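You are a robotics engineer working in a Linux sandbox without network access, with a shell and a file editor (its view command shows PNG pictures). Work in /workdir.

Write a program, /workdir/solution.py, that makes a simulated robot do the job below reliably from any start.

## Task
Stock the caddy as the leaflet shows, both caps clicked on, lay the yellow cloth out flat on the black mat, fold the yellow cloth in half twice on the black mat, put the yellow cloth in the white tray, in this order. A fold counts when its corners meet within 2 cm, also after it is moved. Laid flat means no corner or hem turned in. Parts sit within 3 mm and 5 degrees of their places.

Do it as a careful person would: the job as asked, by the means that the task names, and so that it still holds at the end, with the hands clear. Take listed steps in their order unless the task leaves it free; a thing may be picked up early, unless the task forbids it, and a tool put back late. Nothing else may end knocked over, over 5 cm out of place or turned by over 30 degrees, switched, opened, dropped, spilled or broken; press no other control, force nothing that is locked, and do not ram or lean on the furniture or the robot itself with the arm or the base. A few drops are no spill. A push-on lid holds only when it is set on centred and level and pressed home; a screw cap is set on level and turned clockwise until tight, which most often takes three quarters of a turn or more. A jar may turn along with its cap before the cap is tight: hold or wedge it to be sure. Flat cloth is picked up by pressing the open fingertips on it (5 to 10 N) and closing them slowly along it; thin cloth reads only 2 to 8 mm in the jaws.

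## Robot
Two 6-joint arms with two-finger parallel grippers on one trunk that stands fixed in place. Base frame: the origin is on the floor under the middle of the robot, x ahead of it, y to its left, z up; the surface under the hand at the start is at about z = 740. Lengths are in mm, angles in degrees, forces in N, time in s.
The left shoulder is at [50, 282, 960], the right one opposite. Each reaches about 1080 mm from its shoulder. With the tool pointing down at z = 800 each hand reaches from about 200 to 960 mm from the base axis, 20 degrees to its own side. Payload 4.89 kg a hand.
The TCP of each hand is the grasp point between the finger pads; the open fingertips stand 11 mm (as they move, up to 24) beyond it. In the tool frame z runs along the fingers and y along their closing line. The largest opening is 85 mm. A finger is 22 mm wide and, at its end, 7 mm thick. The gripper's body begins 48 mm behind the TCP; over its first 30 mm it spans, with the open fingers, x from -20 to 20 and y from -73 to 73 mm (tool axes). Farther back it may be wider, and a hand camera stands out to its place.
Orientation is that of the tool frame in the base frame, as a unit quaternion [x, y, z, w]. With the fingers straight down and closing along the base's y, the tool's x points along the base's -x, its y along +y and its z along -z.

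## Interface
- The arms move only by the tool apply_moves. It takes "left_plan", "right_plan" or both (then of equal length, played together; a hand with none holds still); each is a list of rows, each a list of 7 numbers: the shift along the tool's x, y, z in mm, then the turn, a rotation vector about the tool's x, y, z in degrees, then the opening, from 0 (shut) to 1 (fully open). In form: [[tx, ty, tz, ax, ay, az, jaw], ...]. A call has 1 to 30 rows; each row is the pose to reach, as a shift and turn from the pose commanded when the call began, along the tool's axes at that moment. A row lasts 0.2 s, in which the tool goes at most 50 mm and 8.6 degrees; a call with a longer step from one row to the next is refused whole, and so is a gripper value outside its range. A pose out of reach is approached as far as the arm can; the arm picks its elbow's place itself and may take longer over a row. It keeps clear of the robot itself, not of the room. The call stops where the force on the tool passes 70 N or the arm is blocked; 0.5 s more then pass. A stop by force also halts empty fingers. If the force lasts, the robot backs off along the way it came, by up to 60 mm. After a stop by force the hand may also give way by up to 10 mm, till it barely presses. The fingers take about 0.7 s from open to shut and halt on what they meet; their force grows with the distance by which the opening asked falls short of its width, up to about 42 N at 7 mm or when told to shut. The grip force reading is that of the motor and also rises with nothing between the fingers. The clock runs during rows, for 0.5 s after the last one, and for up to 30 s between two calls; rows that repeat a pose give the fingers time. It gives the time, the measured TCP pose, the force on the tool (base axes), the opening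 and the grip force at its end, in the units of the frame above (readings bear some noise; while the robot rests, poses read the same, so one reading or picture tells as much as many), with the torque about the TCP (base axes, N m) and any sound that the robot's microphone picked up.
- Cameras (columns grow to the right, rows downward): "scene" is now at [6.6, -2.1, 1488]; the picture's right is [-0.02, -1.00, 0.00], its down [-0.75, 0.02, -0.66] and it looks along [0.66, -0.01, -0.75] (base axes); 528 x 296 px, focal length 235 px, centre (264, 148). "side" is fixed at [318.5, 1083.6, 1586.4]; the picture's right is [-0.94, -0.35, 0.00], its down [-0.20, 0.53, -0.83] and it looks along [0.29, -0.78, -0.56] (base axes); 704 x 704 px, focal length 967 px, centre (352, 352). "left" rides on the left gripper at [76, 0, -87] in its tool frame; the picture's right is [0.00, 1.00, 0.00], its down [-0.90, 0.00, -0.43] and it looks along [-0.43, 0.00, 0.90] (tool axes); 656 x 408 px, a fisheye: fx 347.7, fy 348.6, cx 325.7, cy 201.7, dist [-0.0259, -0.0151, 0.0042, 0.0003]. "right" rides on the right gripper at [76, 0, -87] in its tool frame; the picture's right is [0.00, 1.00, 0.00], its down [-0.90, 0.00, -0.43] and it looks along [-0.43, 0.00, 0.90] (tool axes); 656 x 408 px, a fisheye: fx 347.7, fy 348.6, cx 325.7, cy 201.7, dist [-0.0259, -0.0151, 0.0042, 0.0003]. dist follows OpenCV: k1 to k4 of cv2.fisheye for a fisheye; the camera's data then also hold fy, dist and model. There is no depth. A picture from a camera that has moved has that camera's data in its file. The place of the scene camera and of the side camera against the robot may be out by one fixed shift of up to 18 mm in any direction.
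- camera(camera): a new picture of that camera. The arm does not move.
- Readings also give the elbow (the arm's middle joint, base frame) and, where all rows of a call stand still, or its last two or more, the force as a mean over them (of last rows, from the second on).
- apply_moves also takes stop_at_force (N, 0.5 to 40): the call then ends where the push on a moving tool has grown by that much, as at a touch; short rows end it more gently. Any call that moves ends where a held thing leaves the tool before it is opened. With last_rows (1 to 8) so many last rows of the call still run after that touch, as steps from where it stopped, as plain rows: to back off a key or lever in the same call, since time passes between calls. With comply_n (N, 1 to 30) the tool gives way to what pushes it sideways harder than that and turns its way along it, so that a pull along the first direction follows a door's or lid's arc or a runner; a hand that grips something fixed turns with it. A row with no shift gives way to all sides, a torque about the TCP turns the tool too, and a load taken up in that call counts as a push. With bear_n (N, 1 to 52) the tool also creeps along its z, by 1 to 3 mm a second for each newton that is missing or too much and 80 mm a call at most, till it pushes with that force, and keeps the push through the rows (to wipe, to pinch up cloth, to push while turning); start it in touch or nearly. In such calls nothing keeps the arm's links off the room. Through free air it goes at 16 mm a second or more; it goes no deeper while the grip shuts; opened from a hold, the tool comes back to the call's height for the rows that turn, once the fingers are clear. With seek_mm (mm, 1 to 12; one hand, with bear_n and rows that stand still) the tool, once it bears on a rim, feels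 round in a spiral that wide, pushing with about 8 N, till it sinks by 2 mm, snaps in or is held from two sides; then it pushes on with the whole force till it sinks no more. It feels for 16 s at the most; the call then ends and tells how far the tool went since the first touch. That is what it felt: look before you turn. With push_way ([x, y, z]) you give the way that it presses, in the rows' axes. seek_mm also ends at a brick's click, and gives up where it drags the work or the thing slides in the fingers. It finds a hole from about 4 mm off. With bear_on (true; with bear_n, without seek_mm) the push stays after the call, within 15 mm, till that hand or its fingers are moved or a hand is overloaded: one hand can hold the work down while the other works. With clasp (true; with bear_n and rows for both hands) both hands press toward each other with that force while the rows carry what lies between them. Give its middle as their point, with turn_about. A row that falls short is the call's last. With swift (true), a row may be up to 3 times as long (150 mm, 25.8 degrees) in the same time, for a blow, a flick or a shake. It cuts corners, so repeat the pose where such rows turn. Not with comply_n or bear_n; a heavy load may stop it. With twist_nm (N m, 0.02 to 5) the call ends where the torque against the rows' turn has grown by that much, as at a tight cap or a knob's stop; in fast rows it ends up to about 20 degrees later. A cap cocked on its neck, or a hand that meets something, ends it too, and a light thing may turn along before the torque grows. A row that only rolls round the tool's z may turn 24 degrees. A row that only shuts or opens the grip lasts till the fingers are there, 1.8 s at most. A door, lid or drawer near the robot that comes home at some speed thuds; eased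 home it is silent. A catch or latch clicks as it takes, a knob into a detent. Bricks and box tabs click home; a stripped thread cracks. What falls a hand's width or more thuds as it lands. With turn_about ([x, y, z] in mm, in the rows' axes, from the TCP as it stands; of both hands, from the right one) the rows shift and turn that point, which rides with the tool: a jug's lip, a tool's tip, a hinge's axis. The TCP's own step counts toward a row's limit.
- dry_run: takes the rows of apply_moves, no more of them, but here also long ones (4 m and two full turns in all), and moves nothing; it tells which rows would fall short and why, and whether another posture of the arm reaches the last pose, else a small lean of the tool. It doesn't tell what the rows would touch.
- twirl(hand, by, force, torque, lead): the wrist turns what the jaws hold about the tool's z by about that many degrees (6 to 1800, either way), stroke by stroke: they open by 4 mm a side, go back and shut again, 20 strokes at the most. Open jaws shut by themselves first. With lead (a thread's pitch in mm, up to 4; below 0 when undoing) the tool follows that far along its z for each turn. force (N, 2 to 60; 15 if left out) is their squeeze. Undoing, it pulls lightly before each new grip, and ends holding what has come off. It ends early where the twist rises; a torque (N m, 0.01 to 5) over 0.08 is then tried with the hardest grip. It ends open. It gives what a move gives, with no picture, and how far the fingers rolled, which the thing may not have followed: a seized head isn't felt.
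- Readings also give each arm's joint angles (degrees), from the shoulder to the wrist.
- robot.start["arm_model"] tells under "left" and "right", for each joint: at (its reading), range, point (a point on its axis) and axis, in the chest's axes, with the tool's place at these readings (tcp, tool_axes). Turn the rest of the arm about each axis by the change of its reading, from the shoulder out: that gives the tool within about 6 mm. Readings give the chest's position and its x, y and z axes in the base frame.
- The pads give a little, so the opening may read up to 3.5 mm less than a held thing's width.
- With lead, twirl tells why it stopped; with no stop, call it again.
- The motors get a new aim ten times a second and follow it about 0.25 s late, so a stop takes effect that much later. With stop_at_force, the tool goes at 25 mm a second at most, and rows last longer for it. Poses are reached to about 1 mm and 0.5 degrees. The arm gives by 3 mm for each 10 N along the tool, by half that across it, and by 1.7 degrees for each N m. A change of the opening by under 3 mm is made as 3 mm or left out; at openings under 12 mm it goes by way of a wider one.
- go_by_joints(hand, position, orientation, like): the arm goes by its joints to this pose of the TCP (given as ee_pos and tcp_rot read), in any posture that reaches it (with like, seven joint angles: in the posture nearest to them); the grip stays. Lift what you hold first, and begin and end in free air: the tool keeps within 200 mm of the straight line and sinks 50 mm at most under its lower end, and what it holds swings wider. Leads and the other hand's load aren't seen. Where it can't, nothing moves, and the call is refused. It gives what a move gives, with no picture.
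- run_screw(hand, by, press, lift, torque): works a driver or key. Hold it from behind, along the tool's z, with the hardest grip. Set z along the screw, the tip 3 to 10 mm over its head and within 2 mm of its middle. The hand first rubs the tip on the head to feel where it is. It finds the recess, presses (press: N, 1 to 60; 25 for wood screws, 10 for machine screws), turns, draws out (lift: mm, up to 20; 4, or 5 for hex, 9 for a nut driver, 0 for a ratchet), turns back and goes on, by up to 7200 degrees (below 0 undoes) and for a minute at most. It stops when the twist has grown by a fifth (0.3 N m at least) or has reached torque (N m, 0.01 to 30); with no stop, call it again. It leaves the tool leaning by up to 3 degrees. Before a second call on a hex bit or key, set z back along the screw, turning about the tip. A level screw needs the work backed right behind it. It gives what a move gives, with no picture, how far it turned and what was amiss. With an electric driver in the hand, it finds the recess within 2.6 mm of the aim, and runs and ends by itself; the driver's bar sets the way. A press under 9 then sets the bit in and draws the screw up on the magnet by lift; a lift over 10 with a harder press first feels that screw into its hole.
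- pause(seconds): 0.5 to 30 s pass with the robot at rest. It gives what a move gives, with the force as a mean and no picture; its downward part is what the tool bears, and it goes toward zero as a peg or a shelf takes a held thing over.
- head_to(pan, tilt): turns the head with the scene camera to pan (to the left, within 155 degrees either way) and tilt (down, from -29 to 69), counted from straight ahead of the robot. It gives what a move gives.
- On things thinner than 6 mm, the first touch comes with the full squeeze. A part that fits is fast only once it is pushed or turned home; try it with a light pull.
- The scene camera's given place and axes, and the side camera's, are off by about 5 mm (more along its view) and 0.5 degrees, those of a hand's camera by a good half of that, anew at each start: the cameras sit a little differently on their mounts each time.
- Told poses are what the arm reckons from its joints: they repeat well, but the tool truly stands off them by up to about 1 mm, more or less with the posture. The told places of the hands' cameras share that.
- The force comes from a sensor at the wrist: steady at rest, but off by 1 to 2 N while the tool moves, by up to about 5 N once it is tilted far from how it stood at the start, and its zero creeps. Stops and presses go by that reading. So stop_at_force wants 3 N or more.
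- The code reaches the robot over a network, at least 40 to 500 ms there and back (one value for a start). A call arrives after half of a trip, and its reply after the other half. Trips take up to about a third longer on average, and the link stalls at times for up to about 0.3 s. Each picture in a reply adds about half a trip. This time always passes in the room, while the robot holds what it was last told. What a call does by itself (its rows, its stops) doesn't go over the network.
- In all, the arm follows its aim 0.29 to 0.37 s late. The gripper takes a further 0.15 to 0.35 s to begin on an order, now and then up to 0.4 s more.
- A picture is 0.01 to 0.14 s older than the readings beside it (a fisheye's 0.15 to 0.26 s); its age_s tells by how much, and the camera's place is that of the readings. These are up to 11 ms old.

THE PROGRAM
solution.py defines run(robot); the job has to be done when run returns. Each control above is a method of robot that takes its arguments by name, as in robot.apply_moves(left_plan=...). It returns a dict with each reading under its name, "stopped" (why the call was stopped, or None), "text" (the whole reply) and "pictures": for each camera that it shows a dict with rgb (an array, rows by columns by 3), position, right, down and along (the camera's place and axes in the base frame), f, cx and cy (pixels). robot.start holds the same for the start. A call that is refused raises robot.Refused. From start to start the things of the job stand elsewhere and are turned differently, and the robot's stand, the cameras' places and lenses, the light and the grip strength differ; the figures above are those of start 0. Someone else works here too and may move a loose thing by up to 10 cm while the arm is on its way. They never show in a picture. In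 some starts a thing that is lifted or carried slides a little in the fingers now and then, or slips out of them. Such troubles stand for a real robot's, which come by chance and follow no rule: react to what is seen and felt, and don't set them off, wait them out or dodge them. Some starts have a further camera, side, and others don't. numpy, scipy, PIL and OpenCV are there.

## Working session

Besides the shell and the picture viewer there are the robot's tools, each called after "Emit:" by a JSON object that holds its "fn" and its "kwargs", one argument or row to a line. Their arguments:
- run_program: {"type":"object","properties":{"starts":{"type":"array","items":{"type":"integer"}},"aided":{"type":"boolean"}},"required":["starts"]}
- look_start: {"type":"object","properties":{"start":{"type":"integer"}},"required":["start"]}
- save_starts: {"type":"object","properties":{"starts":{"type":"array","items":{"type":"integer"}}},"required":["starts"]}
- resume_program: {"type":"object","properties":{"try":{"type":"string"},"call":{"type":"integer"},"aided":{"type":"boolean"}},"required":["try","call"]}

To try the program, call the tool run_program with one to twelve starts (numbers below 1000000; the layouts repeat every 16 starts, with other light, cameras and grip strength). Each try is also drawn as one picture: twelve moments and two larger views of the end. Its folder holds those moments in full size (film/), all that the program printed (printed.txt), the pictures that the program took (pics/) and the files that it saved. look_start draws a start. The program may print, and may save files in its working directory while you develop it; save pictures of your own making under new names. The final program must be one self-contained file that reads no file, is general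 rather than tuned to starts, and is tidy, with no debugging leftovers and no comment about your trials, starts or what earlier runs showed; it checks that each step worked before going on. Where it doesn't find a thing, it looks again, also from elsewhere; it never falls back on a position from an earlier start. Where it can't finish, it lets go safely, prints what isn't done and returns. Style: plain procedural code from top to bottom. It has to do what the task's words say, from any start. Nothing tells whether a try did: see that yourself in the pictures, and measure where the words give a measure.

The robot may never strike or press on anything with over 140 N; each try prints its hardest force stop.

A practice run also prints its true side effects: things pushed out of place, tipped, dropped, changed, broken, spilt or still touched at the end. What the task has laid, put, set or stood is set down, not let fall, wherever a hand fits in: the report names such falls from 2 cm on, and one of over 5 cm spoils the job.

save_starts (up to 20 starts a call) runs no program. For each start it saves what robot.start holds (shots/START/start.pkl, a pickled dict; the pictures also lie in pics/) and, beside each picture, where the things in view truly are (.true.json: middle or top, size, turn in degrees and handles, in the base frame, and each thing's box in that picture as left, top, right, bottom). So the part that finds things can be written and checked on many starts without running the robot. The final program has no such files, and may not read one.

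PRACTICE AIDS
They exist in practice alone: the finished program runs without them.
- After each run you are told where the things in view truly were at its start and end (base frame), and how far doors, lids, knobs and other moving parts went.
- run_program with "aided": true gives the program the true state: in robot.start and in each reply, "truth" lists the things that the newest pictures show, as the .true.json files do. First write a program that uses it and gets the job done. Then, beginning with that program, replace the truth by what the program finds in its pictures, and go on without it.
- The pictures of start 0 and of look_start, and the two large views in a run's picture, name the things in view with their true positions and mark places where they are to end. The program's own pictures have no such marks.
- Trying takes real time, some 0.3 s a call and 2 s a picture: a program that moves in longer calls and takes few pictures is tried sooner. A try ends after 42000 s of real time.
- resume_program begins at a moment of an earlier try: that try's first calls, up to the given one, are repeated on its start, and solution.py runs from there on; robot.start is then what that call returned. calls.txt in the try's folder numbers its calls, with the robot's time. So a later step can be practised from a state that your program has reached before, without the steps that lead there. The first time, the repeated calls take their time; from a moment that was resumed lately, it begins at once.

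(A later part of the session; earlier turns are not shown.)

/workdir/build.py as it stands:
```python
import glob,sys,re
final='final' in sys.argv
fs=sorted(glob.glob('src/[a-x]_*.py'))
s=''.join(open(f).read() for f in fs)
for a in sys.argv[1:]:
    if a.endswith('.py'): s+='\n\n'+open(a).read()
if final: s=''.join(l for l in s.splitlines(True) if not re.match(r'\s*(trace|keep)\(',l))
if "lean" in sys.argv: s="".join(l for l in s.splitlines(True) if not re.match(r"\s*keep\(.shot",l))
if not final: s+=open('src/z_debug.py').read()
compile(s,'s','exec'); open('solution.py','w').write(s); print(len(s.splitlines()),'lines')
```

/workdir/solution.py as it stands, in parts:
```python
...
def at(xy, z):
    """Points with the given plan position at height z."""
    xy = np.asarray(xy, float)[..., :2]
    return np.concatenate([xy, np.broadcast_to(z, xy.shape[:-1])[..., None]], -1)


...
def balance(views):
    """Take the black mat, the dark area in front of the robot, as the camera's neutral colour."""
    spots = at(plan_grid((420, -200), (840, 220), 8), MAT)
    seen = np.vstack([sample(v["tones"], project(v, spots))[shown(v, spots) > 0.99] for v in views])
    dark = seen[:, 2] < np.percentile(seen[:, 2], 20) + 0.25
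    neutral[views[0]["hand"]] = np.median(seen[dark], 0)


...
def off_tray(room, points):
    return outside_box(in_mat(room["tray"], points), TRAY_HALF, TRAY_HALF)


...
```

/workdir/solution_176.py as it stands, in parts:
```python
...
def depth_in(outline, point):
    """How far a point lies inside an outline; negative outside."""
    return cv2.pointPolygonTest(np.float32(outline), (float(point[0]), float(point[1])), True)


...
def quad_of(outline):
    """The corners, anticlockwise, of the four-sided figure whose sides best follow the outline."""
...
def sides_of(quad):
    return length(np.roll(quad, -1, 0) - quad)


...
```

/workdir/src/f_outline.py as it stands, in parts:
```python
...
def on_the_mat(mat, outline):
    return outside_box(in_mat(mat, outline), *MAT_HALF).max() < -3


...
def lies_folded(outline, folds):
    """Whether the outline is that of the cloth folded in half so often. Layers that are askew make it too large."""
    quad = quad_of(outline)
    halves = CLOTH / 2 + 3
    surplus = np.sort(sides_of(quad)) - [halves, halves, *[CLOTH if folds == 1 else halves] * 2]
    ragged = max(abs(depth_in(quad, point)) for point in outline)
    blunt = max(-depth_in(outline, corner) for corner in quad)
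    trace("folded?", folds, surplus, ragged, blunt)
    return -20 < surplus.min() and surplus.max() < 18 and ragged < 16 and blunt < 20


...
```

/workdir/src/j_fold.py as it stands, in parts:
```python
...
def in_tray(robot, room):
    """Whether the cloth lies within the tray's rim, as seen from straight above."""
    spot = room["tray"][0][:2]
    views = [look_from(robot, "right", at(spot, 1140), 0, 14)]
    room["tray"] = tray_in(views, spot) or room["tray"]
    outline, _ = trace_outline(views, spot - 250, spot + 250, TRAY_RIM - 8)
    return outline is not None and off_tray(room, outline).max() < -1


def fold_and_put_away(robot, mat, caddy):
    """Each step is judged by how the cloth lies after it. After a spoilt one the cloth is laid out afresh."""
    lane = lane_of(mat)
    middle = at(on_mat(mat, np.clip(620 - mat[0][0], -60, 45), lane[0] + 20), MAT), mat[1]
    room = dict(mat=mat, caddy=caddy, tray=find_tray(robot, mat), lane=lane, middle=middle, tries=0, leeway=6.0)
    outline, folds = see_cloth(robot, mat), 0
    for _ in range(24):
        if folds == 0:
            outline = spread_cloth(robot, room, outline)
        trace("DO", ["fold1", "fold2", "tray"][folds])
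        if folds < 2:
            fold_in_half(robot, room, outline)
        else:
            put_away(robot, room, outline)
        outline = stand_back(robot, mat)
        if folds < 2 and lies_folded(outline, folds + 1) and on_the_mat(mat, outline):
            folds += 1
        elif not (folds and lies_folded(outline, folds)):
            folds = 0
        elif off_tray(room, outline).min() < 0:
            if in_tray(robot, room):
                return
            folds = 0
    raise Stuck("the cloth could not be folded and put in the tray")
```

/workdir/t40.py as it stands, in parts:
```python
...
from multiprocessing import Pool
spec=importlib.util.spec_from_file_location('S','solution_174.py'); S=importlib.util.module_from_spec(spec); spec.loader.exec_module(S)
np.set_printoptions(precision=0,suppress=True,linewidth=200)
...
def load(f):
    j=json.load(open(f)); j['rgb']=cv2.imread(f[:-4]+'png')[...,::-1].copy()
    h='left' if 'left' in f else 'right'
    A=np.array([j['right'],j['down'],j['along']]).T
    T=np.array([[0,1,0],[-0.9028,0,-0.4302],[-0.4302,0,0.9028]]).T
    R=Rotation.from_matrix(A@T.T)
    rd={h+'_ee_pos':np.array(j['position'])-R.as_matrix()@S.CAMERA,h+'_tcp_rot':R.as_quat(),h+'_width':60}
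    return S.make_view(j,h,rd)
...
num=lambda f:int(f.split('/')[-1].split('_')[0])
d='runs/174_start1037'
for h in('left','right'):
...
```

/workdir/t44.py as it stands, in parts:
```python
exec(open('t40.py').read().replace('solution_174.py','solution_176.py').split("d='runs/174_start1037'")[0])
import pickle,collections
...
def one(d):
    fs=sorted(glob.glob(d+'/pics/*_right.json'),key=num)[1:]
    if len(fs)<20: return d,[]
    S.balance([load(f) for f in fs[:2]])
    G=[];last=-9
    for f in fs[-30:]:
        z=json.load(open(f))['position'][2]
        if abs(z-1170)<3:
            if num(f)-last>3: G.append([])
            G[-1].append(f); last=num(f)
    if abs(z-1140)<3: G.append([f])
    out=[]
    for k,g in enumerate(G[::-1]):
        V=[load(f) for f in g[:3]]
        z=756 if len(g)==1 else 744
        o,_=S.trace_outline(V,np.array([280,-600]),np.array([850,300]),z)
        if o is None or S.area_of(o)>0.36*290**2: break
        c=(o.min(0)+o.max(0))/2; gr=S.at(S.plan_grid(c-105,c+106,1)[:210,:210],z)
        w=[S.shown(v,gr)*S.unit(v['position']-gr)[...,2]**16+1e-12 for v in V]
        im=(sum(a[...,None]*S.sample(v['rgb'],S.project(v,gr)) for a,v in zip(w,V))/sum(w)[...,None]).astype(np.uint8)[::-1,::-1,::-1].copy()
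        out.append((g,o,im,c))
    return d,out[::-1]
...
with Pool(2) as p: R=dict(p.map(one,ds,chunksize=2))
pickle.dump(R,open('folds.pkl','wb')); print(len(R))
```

View /workdir/v/f44.png

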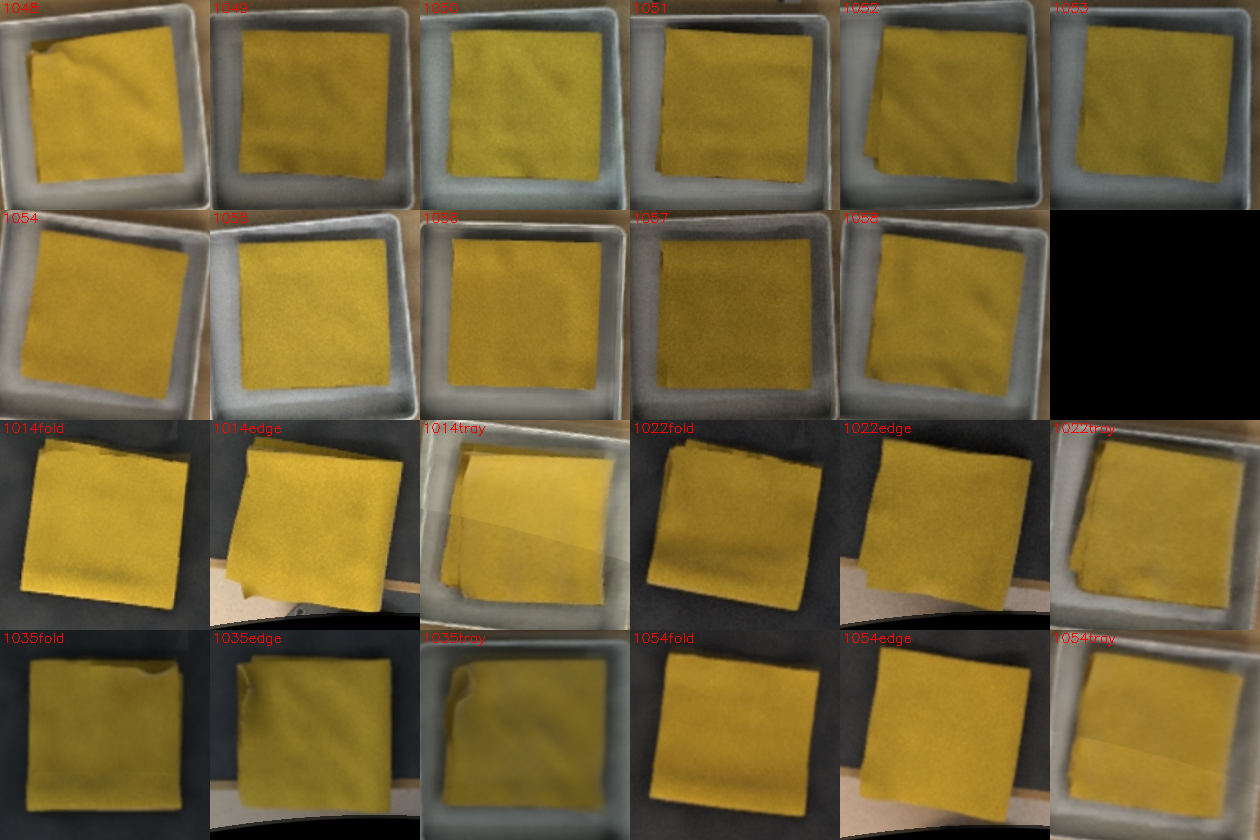

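```bash
cd /workdir && cat > t45.py <<'EOF'
exec(open('t40.py').read().replace('solution_174.py','solution_176.py').split("d='runs/174_start1037'")[0])
import pickle
R=pickle.load(open('folds.pkl','rb'))
def m(o):
    q=S.quad_of(o); su=np.sort(S.sides_of(q))-148
    hull=cv2.convexHull(np.float32(o))[:,0].astype(float)
    return '%2.0f %2.0f %2.0f %3.1f'%(su.max(),max(abs(S.depth_in(q,p)) for p in o),max(-S.depth_in(o,c) for c in q),max(S.depth_in(hull,p) for p in o))
print('surplus ragged blunt notch: fold | edge | tray | top')
for d,v in R.items():
    if not v: continue
    top=[s for s in v if len(s[0])==1]; v=[s for s in v if len(s[0])>1]
    print(d[-4:],'|'.join(m(s[1]) for s in ([v[0],v[-2],v[-1]] if len(v)>1 else v)+top))
EOF
python3 t45.py; python3 - <<'EOF'
import cv2,glob,numpy as np
num=lambda f:int(f.split('/')[-1].split('_')[0])
fs=sorted(glob.glob('/workdir/runs/176_start1058/pics/*.png'),key=num)[-9:]
print([f.split('/')[-1] for f in fs])
ims=[]
for f in fs:
    im=cv2.imread(f); h=cv2.cvtColor(im,cv2.COLOR_BGR2HSV); m=np.uint8((h[...,1]>170)&(h[...,0]>18)&(h[...,0]<32)&(h[...,2]>60))
    n,l,st,c=cv2.connectedComponentsWithStats(m); k=1+st[1:,4].argmax(); x,y=c[k]; r=int(min(200,max(st[k,2:4])*0.6))
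    im=cv2.resize(cv2.getRectSubPix(im,(2*r,2*r),(x,y)),(300,300),interpolation=cv2.INTER_CUBIC); cv2.putText(im,f.split('/')[-1],(2,14),0,.5,(0,0,255),1); ims.append(im)
cv2.imwrite('/workdir/v/b1058.png',np.vstack([np.hstack(ims[1:5]),np.hstack(ims[5:9])]))
EOF
sed -n 1,118p src/h_edge.py | cut -c1-190
```

```text
surplus ragged blunt notch: fold | edge | tray | top
1000  4  2  4 2.2| 4  5  7 3.2| 1  8 10 3.0
1001  8  4  6 2.3| 5  5  8 4.5|-1  3  5 2.9
1002  8  4  6 2.4| 5  7  9 2.8|-1  3  5 2.5
1003  6  4  5 2.5| 6  6  8 2.5| 2  4  6 4.6
1004  6  4  7 3.0| 8  5  7 2.5|12  4  7 3.3
1005  3  2  4 3.1| 4  5  7 2.6| 1  5  7 4.3
1006  6  3  4 2.6| 7  6  8 1.8|-0  4  3 3.8
1007  6  3  5 1.9| 3  6  8 3.9|-1  3  5 3.8
1008  5  2  4 1.5| 4  3  5 2.6|-1  4  6 3.6
1009  5  4  7 2.4| 5  5  7 2.3|-0  3  4 3.8
1010  6  5  7 3.1| 6  5  8 2.5|11  5  8 2.9
1011  5  3  6 2.7| 4  9 10 3.5| 4  7 10 3.7
1012  5  4  5 3.0| 7  4  6 3.4| 7  5  7 3.3
1013  2  3  4 3.6| 1  3  4 2.1| 8  5  7 1.9
1014  8  5  8 2.0| 9 12 14 5.3|12 11 15 4.3
1015  4  4  6 2.9| 4  5  7 3.6| 5  3  5 2.9
1016  6  4  7 3.1| 7 11 13 4.6| 3 10 14 5.1
1017  3  3  5 2.8| 1  3  4 3.5| 7  5  7 1.6
1018  4  3  4 1.4| 1  3  5 2.6|-1  4  6 3.8
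1019  7  4  6 2.5| 4  4  6 3.4| 5  4  6 2.4
1020  3  3  4 3.3| 4  3  4 3.8| 5  4  7 2.5
1021  3  6  9 4.1| 5  7 10 2.8| 6  6  7 3.6
1022  7  8 11 2.3| 5 11 13 5.3| 8  9 13 3.0
1023  5  4  6 2.7| 5  6  9 2.8| 6  4  5 2.4
1024  5  4  6 3.4| 5  6  7 2.3| 8  4  6 1.8
1025  5  6  9 2.4| 6  6  9 3.0|11  5  7 2.4
1026  6  3  4 2.8| 5  7  8 4.5| 5  5  7 3.6
1027  2  3  4 2.6| 1  4  6 3.9|-2  4  5 2.5
1028  3  2  3 2.1| 4  3  5 3.6| 4  5  6 2.6
1029  3  3  5 3.2| 2  4  5 2.7| 1  5  7 3.7
1030  6  4  6 2.3| 6  4  6 4.5|12  5  8 2.7
1031  5  3  5 4.4| 3  3  6 4.1| 2  4  6 4.0
1032  4  3  5 2.7| 9  8 11 3.4| 4  5  7 2.5
1033  4  5  3 5.0| 4  5  8 5.1| 5  3  5 3.8
1034  8  3  5 2.1| 5  5  7 3.3| 5  4  6 4.4
1035  5  6  8 2.3| 5  7 10 2.7| 6  8 10 3.4
1036  5  4  5 3.8| 5  9 12 3.5| 8  4  6 3.8
1037  5  3  4 2.3| 8  3  4 2.7|10  6  9 2.4
1038  3  3  3 3.1| 4  3  4 2.8| 5  3  5 2.5
1039  2  2  3 2.0| 3  3  4 2.4| 8  6  8 2.8
1040  3  5  6 2.9| 3  6  8 3.0| 3  4  6 3.2
1041  4  3  4 2.2| 6  3  4 3.4|11  5  7 2.3
1042  6  2  3 2.7| 5  4  5 3.1| 4  3  5 2.5
1043  4  3  4 2.0| 3  3  5 2.5| 2  2  4 2.9
1044  5  3  5 2.3| 6  3  5 2.7| 6  7 10 2.7
1045  4  4  5 2.9| 4  5  6 3.6| 6  4  6 2.7
1046  2  4  4 3.8| 5  3  5 4.6| 6  3  4 3.2
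1047  3  3  5 2.2| 4  3  4 2.7| 7  5  7 1.5
1048  3 11 14 3.8| 3 12 14 5.4| 3  3  4 2.1|-3  6  7 2.3
1049  3  4  5 4.2| 2  6  7 2.4| 4  6  8 3.6|-5  2  3 2.6
1050  5  2  3 2.6| 5  4  5 2.8| 5  7  9 2.9| 1  4  4 2.3
1051  4  3  5 2.8| 4  4  5 2.9| 1  3  5 3.6|-1  2  4 2.3
1052  7 10 13 3.7| 5 14 19 4.3|13  9 11 3.5| 2 11 15 3.2
1053  5  4  5 4.7| 5  4  6 3.3| 4  3  4 2.5|-3  4  6 3.1
1054  6  2  3 3.2| 8  3  4 3.4| 2  4  6 2.6|-1  3  4 2.2
1055  2  1  3 2.5| 4  3  4 3.0| 7  4  6 2.2|-0  2  4 1.5
1056  4  4  5 2.9| 4  6  7 2.5| 5  4  5 2.9|-2  2  4 2.0
1057  5  3  4 3.0| 8  3  5 2.9|13  4  6 4.2| 5  2  3 1.7
1058  4  3  4 2.1| 4  4  6 2.8|-2  4  5 5.1|-3  2  4 2.9
['468_right.png', '477_right.png', '479_right.png', '481_right.png', '488_left.png', '489_right.png', '496_right.png', '498_right.png', '500_right.png']


# ---------------------------------------------------------------- taking the cloth at the table's edge
# A pinch from above would crease the hems and could miss a layer, so the jaws take all layers by their faces.

TABLE_EDGE = -MAT_HALF[0] - 10  # in the mat's frame
OVERHANG = 22.0
TILT = 35.0  # how far the hands lean toward the robot to get under it
SCOOP = (-34, -26, -16, -5, 11), (-4, -5, -9, -7, 1)  # the lower fingertip's way up past the edge: its z and its x
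TOW_POINT = 46.0  # how far inside its leading side the cloth is pressed when it is towed


def side_by_side(middle, yaw, lean, span=100.0):
    """Poses of both hands back to back, with their fingertips either side of a point, leaning back from yaw."""
    left = at(toward(yaw + 90), 0)
    poses = {}
    for hand, side in SIDE.items():
        axes = turn(-lean * left) @ tips_at(middle, yaw - 90 * side, max(16 - span / 10, -6) * side * left[:2])[1]
        poses[hand] = middle + span / 2 * side * left - axes[:, 2] * tip(0), axes
    return poses


def cramped(poses):
    """Whether a wrist would come too near to its own shoulder."""
    return any(length((place - 265 * axes[:, 2])[:2] - ARM_BASE[hand]) < 292 for hand, (place, axes) in poses.items())


def lane_of(mat):
    """The stretch of the table's edge, in the mat's frame, at which the cloth is taken."""
    roomy = [y for y in range(-70, 131, 5)
             if not cramped(side_by_side(at(on_mat(mat, TABLE_EDGE - OVERHANG, y), MAT), heading(mat[1][:, 0]), TILT))]
    if not roomy:
        raise Stuck("there is no room for the hands at the table's edge")
    return roomy[0], min(roomy[-1], roomy[0] + 80)


def tow(robot, outline, tracks, opening, holder=None):
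    """Press the fingertips on the cloth and slide it, all its layers as one, through each hand's places and yaws."""
    grips = {hand: (place - opening / 2 * toward(yaw + 90), toward(yaw + 90), yaw) for hand, ((place, yaw), *_) in tracks.items()}
    *_, hand = tracks
    if not (hover(robot, grips, opening, 0) and still_there(look(robot, hand), outline, grips[hand][0])):
        return False
    press_cloth(robot, grips, 6 if holder else 10)
    ways = {hand: [(at(place, pose(hand)[0][2] - 1.5 * bool(holder)), down(yaw)) for place, yaw in track] for hand, track in tracks.items()}
    if not holder:
        return go_through(robot, ways, step=14, settle=1, bear_n=10)
    ways[holder] = [(pose(holder)[0] + at(place - tracks[hand][0][0], 0),) for place, _ in tracks[hand]]
    return go_through(robot, ways, step=14, settle=1)


def tow_to_edge(robot, room, outline, quad, overhang=OVERHANG):
    """Turn the quad's first side toward the robot and bring it over the table's edge. True if the hands got there.

    Limp cloth follows only where it is pressed: the open cloth at both near corners, the folded strip at both ends.
    Layers slide on each other least under fingers that are close together.
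    """
    mat, (width, extent) = room["mat"], sides_of(quad)[:2]
    first = heading(quad[0] - quad[1]) - 90
    by, reach = wrap(heading(mat[1][:, 0]) - first), extent / 2 - TOW_POINT
    if width > 220:
        spots, drift = {"left": (-reach, 100, 0), "right": (-reach, -100, 0)}, 0
    elif extent > 220:
        spots, drift = {"left": (-reach, 0, 0), "right": (reach, 0, 180)}, -by
    else:
        spots, drift = {"right": (-reach, 0, 0)}, by
    x, y = in_mat(mat, quad.mean(0))
    back, aside = x - (TABLE_EDGE - overhang + extent / 2), np.clip(y + drift, *room["lane"]) - y
    course = [(on_mat(mat, x - back * t ** 2, y + aside * t * (2 - t)), first + by * t) for t in np.linspace(0, 1, 10)]
    tracks = {hand: [(middle + ahead * toward(yaw) + left * toward(yaw + 90), yaw + twist) for middle, yaw in course]
              for hand, (ahead, left, twist) in spots.items()}
    return tow(robot, outline, tracks, 66 if width > 220 else 24)


def take_by_faces(robot, mat, poses, thick=False, outline=None):
    """Get a finger of each hand under the overhang, raise it and shut the jaws on it. True if all hands then hold it.

    The poses have the shut fingertips at the table's edge.
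    """
    def lower_tips_at(x, z, opening=80.0, wider=0):
        return {hand: (place + mat[1] @ [x, wider * SIDE[hand], z] + axes @ [0, np.sign(axes[2, 1]) * opening / 2, tip(0) - tip(opening)], axes, opening)
                for hand, (place, axes) in poses.items()}

    def creep(*spots):
        return go_through(robot, through([lower_tips_at(*spot) for spot in spots]), step=5, stop_at_force=6)

    rise(robot, poses, 900)
    if not go_through(robot, through([lower_tips_at(60, 110, wider=40), lower_tips_at(-32, 25)])):
        return False
    if outline is not None and not still_there(look(robot, "right"), outline, poses["right"][0]):
        return False
    if not creep((-28, -20)):
        return False
    creep((-26, -34), (-4, -34))
    keep("shot", [look(robot, hand) for hand in list(poses)[-1:]])
    # The upper fingertips keep close over the cloth, so that its corners can't flop over as they are raised.
    top, clear = (8, 20) if thick else (4, 7)
    spots = [(np.interp(z, *SCOOP), z, np.clip((clear - z) / np.sin(np.radians(TILT)), 12, 80))
             for z in np.linspace(-34, top, 17)]
    if not play(robot, through([lower_tips_at(*spot) for spot in spots]), stop_at_force=8):
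        jaws(robot, poses, 50)
        creep((-32, 25))
        return False
    play(robot, through([lower_tips_at(*spots[-1][:2], opening) for opening in [*np.arange(spots[-1][2] - 7, 12, -7), 0, 0, 0, 0, 0]]))
    keep("shot", [look(robot, hand) for hand in list(poses)[-1:]])
    return all(has_cloth(hand) for hand in poses)


def take_side(robot, mat, outline):
    """Take the side that overhangs the table's edge with both hands, next to its corners."""
    x, y = in_mat(mat, outline).T
    right, left = np.sort(y[np.abs(x - TABLE_EDGE - 5) < 5])[[0, -1]]
    folded = left - right < 220
    inset, span = (21, 100) if folded else (13, left - right - 26)
    poses = side_by_side(at(on_mat(mat, TABLE_EDGE, left - inset - span / 2), MAT), heading(mat[1][:, 0]), TILT, span)
    return take_by_faces(robot, mat, poses, folded, outline)


def side_to_take(mat, outline):Traceback (most recent call last):
  File "<stdin>", line 8, in <module>
ValueError: attempt to get argmax of an empty sequence
```

View /workdir/v/b1058.png

```text
The path /workdir/v/b1058.png does not exist. Please provide a valid path.
```

```bash
cd /workdir && python3 - <<'EOF'
p='src/j_fold.py'; s=open(p).read()
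def rep(old,new):
    global s
    assert s.count(old)==1,old
    s=s.replace(old,new)
rep('"""Whether the cloth lies within the tray\'s rim, as seen from straight above."""','"""Whether the cloth lies folded within the tray\'s rim, as seen from straight above."""')
rep('return outline is not None and off_tray(room, outline).max() < -1','return outline is not None and off_tray(room, outline).max() < -1 and lies_folded(outline, 2)')
rep('''        if folds < 2 and lies_folded(outline, folds + 1) and on_the_mat(mat, outline):
            folds += 1
        elif not (folds and lies_folded(outline, folds)):
            folds = 0
        elif off_tray(room, outline).min() < 0:
            if in_tray(robot, room):
                return
            folds = 0
''','''        if folds == 2 and off_tray(room, outline).min() < 0:
            if in_tray(robot, room):
                return
            folds = 0
        elif folds < 2 and lies_folded(outline, folds + 1) and on_the_mat(mat, outline):
            folds += 1
        elif not (folds and lies_folded(outline, folds)):
            folds = 0
''')
open(p,'w').write(s)
p='src/f_outline.py'; s=open(p).read()
rep('ragged < 16 and blunt < 20','ragged < 16 and blunt < (20 if folds == 1 else 11)')
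rep('Layers that are askew make it too large."""','Layers that are askew enlarge it or notch a corner."""')
open(p,'w').write(s)
EOF
python3 build.py final && diff solution_176.py solution.py; cat > t46.py <<'EOF'
exec(open('t40.py').read().replace('solution_174.py','solution.py').split("d='runs/174_start1037'")[0])
for d in sorted(glob.glob('runs/176_*'))[:11]:
    fs=sorted(glob.glob(d+'/pics/*_right.json'),key=num)[1:]
    S.balance([load(f) for f in fs[:2]]); v=load(fs[-1]); S.look_from=lambda *a: v
    room=dict(tray=(S.at(v['position'],764),np.eye(3)))
    print(d[-4:],S.in_tray(None,room),room['tray'][0],end='; ')
EOF
python3 t46.py; cp solution.py solution_177.py; cp -r src src_old16
```

```text
1850 lines
1057c1057
<     """Whether the outline is that of the cloth folded in half so often. Layers that are askew make it too large."""
---
>     """Whether the outline is that of the cloth folded in half so often. Layers that are askew enlarge it or notch a corner."""
1063c1063
<     return -20 < surplus.min() and surplus.max() < 18 and ragged < 16 and blunt < 20
---
>     return -20 < surplus.min() and surplus.max() < 18 and ragged < 16 and blunt < (20 if folds == 1 else 11)
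1784c1784
<     """Whether the cloth lies within the tray's rim, as seen from straight above."""
---
>     """Whether the cloth lies folded within the tray's rim, as seen from straight above."""
1789c1789
<     return outline is not None and off_tray(room, outline).max() < -1
---
>     return outline is not None and off_tray(room, outline).max() < -1 and lies_folded(outline, 2)
1806,1810c1806
<         if folds < 2 and lies_folded(outline, folds + 1) and on_the_mat(mat, outline):
<             folds += 1
<         elif not (folds and lies_folded(outline, folds)):
<             folds = 0
<         elif off_tray(room, outline).min() < 0:
---
>         if folds == 2 and off_tray(room, outline).min() < 0:
1812a1809,1812
>             folds = 0
>         elif folds < 2 and lies_folded(outline, folds + 1) and on_the_mat(mat, outline):
>             folds += 1
>         elif not (folds and lies_folded(outline, folds)):
1048 True [ 565. -272.  764.]; 1049 True [ 504. -455.  764.]; 1050 True [ 598. -358.  764.]; 1051 True [ 624. -282.  764.]; 1052 False [ 567. -319.  764.]; 1053 True [ 529. -380.  764.]; 1054 True [ 564. -415.  764.]; 1055 True [ 563. -291.  764.]; 1056 True [ 599. -387.  764.]; 1057 True [ 650. -406.  764.]; 1058 True [ 523. -364.  764.]; 
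```

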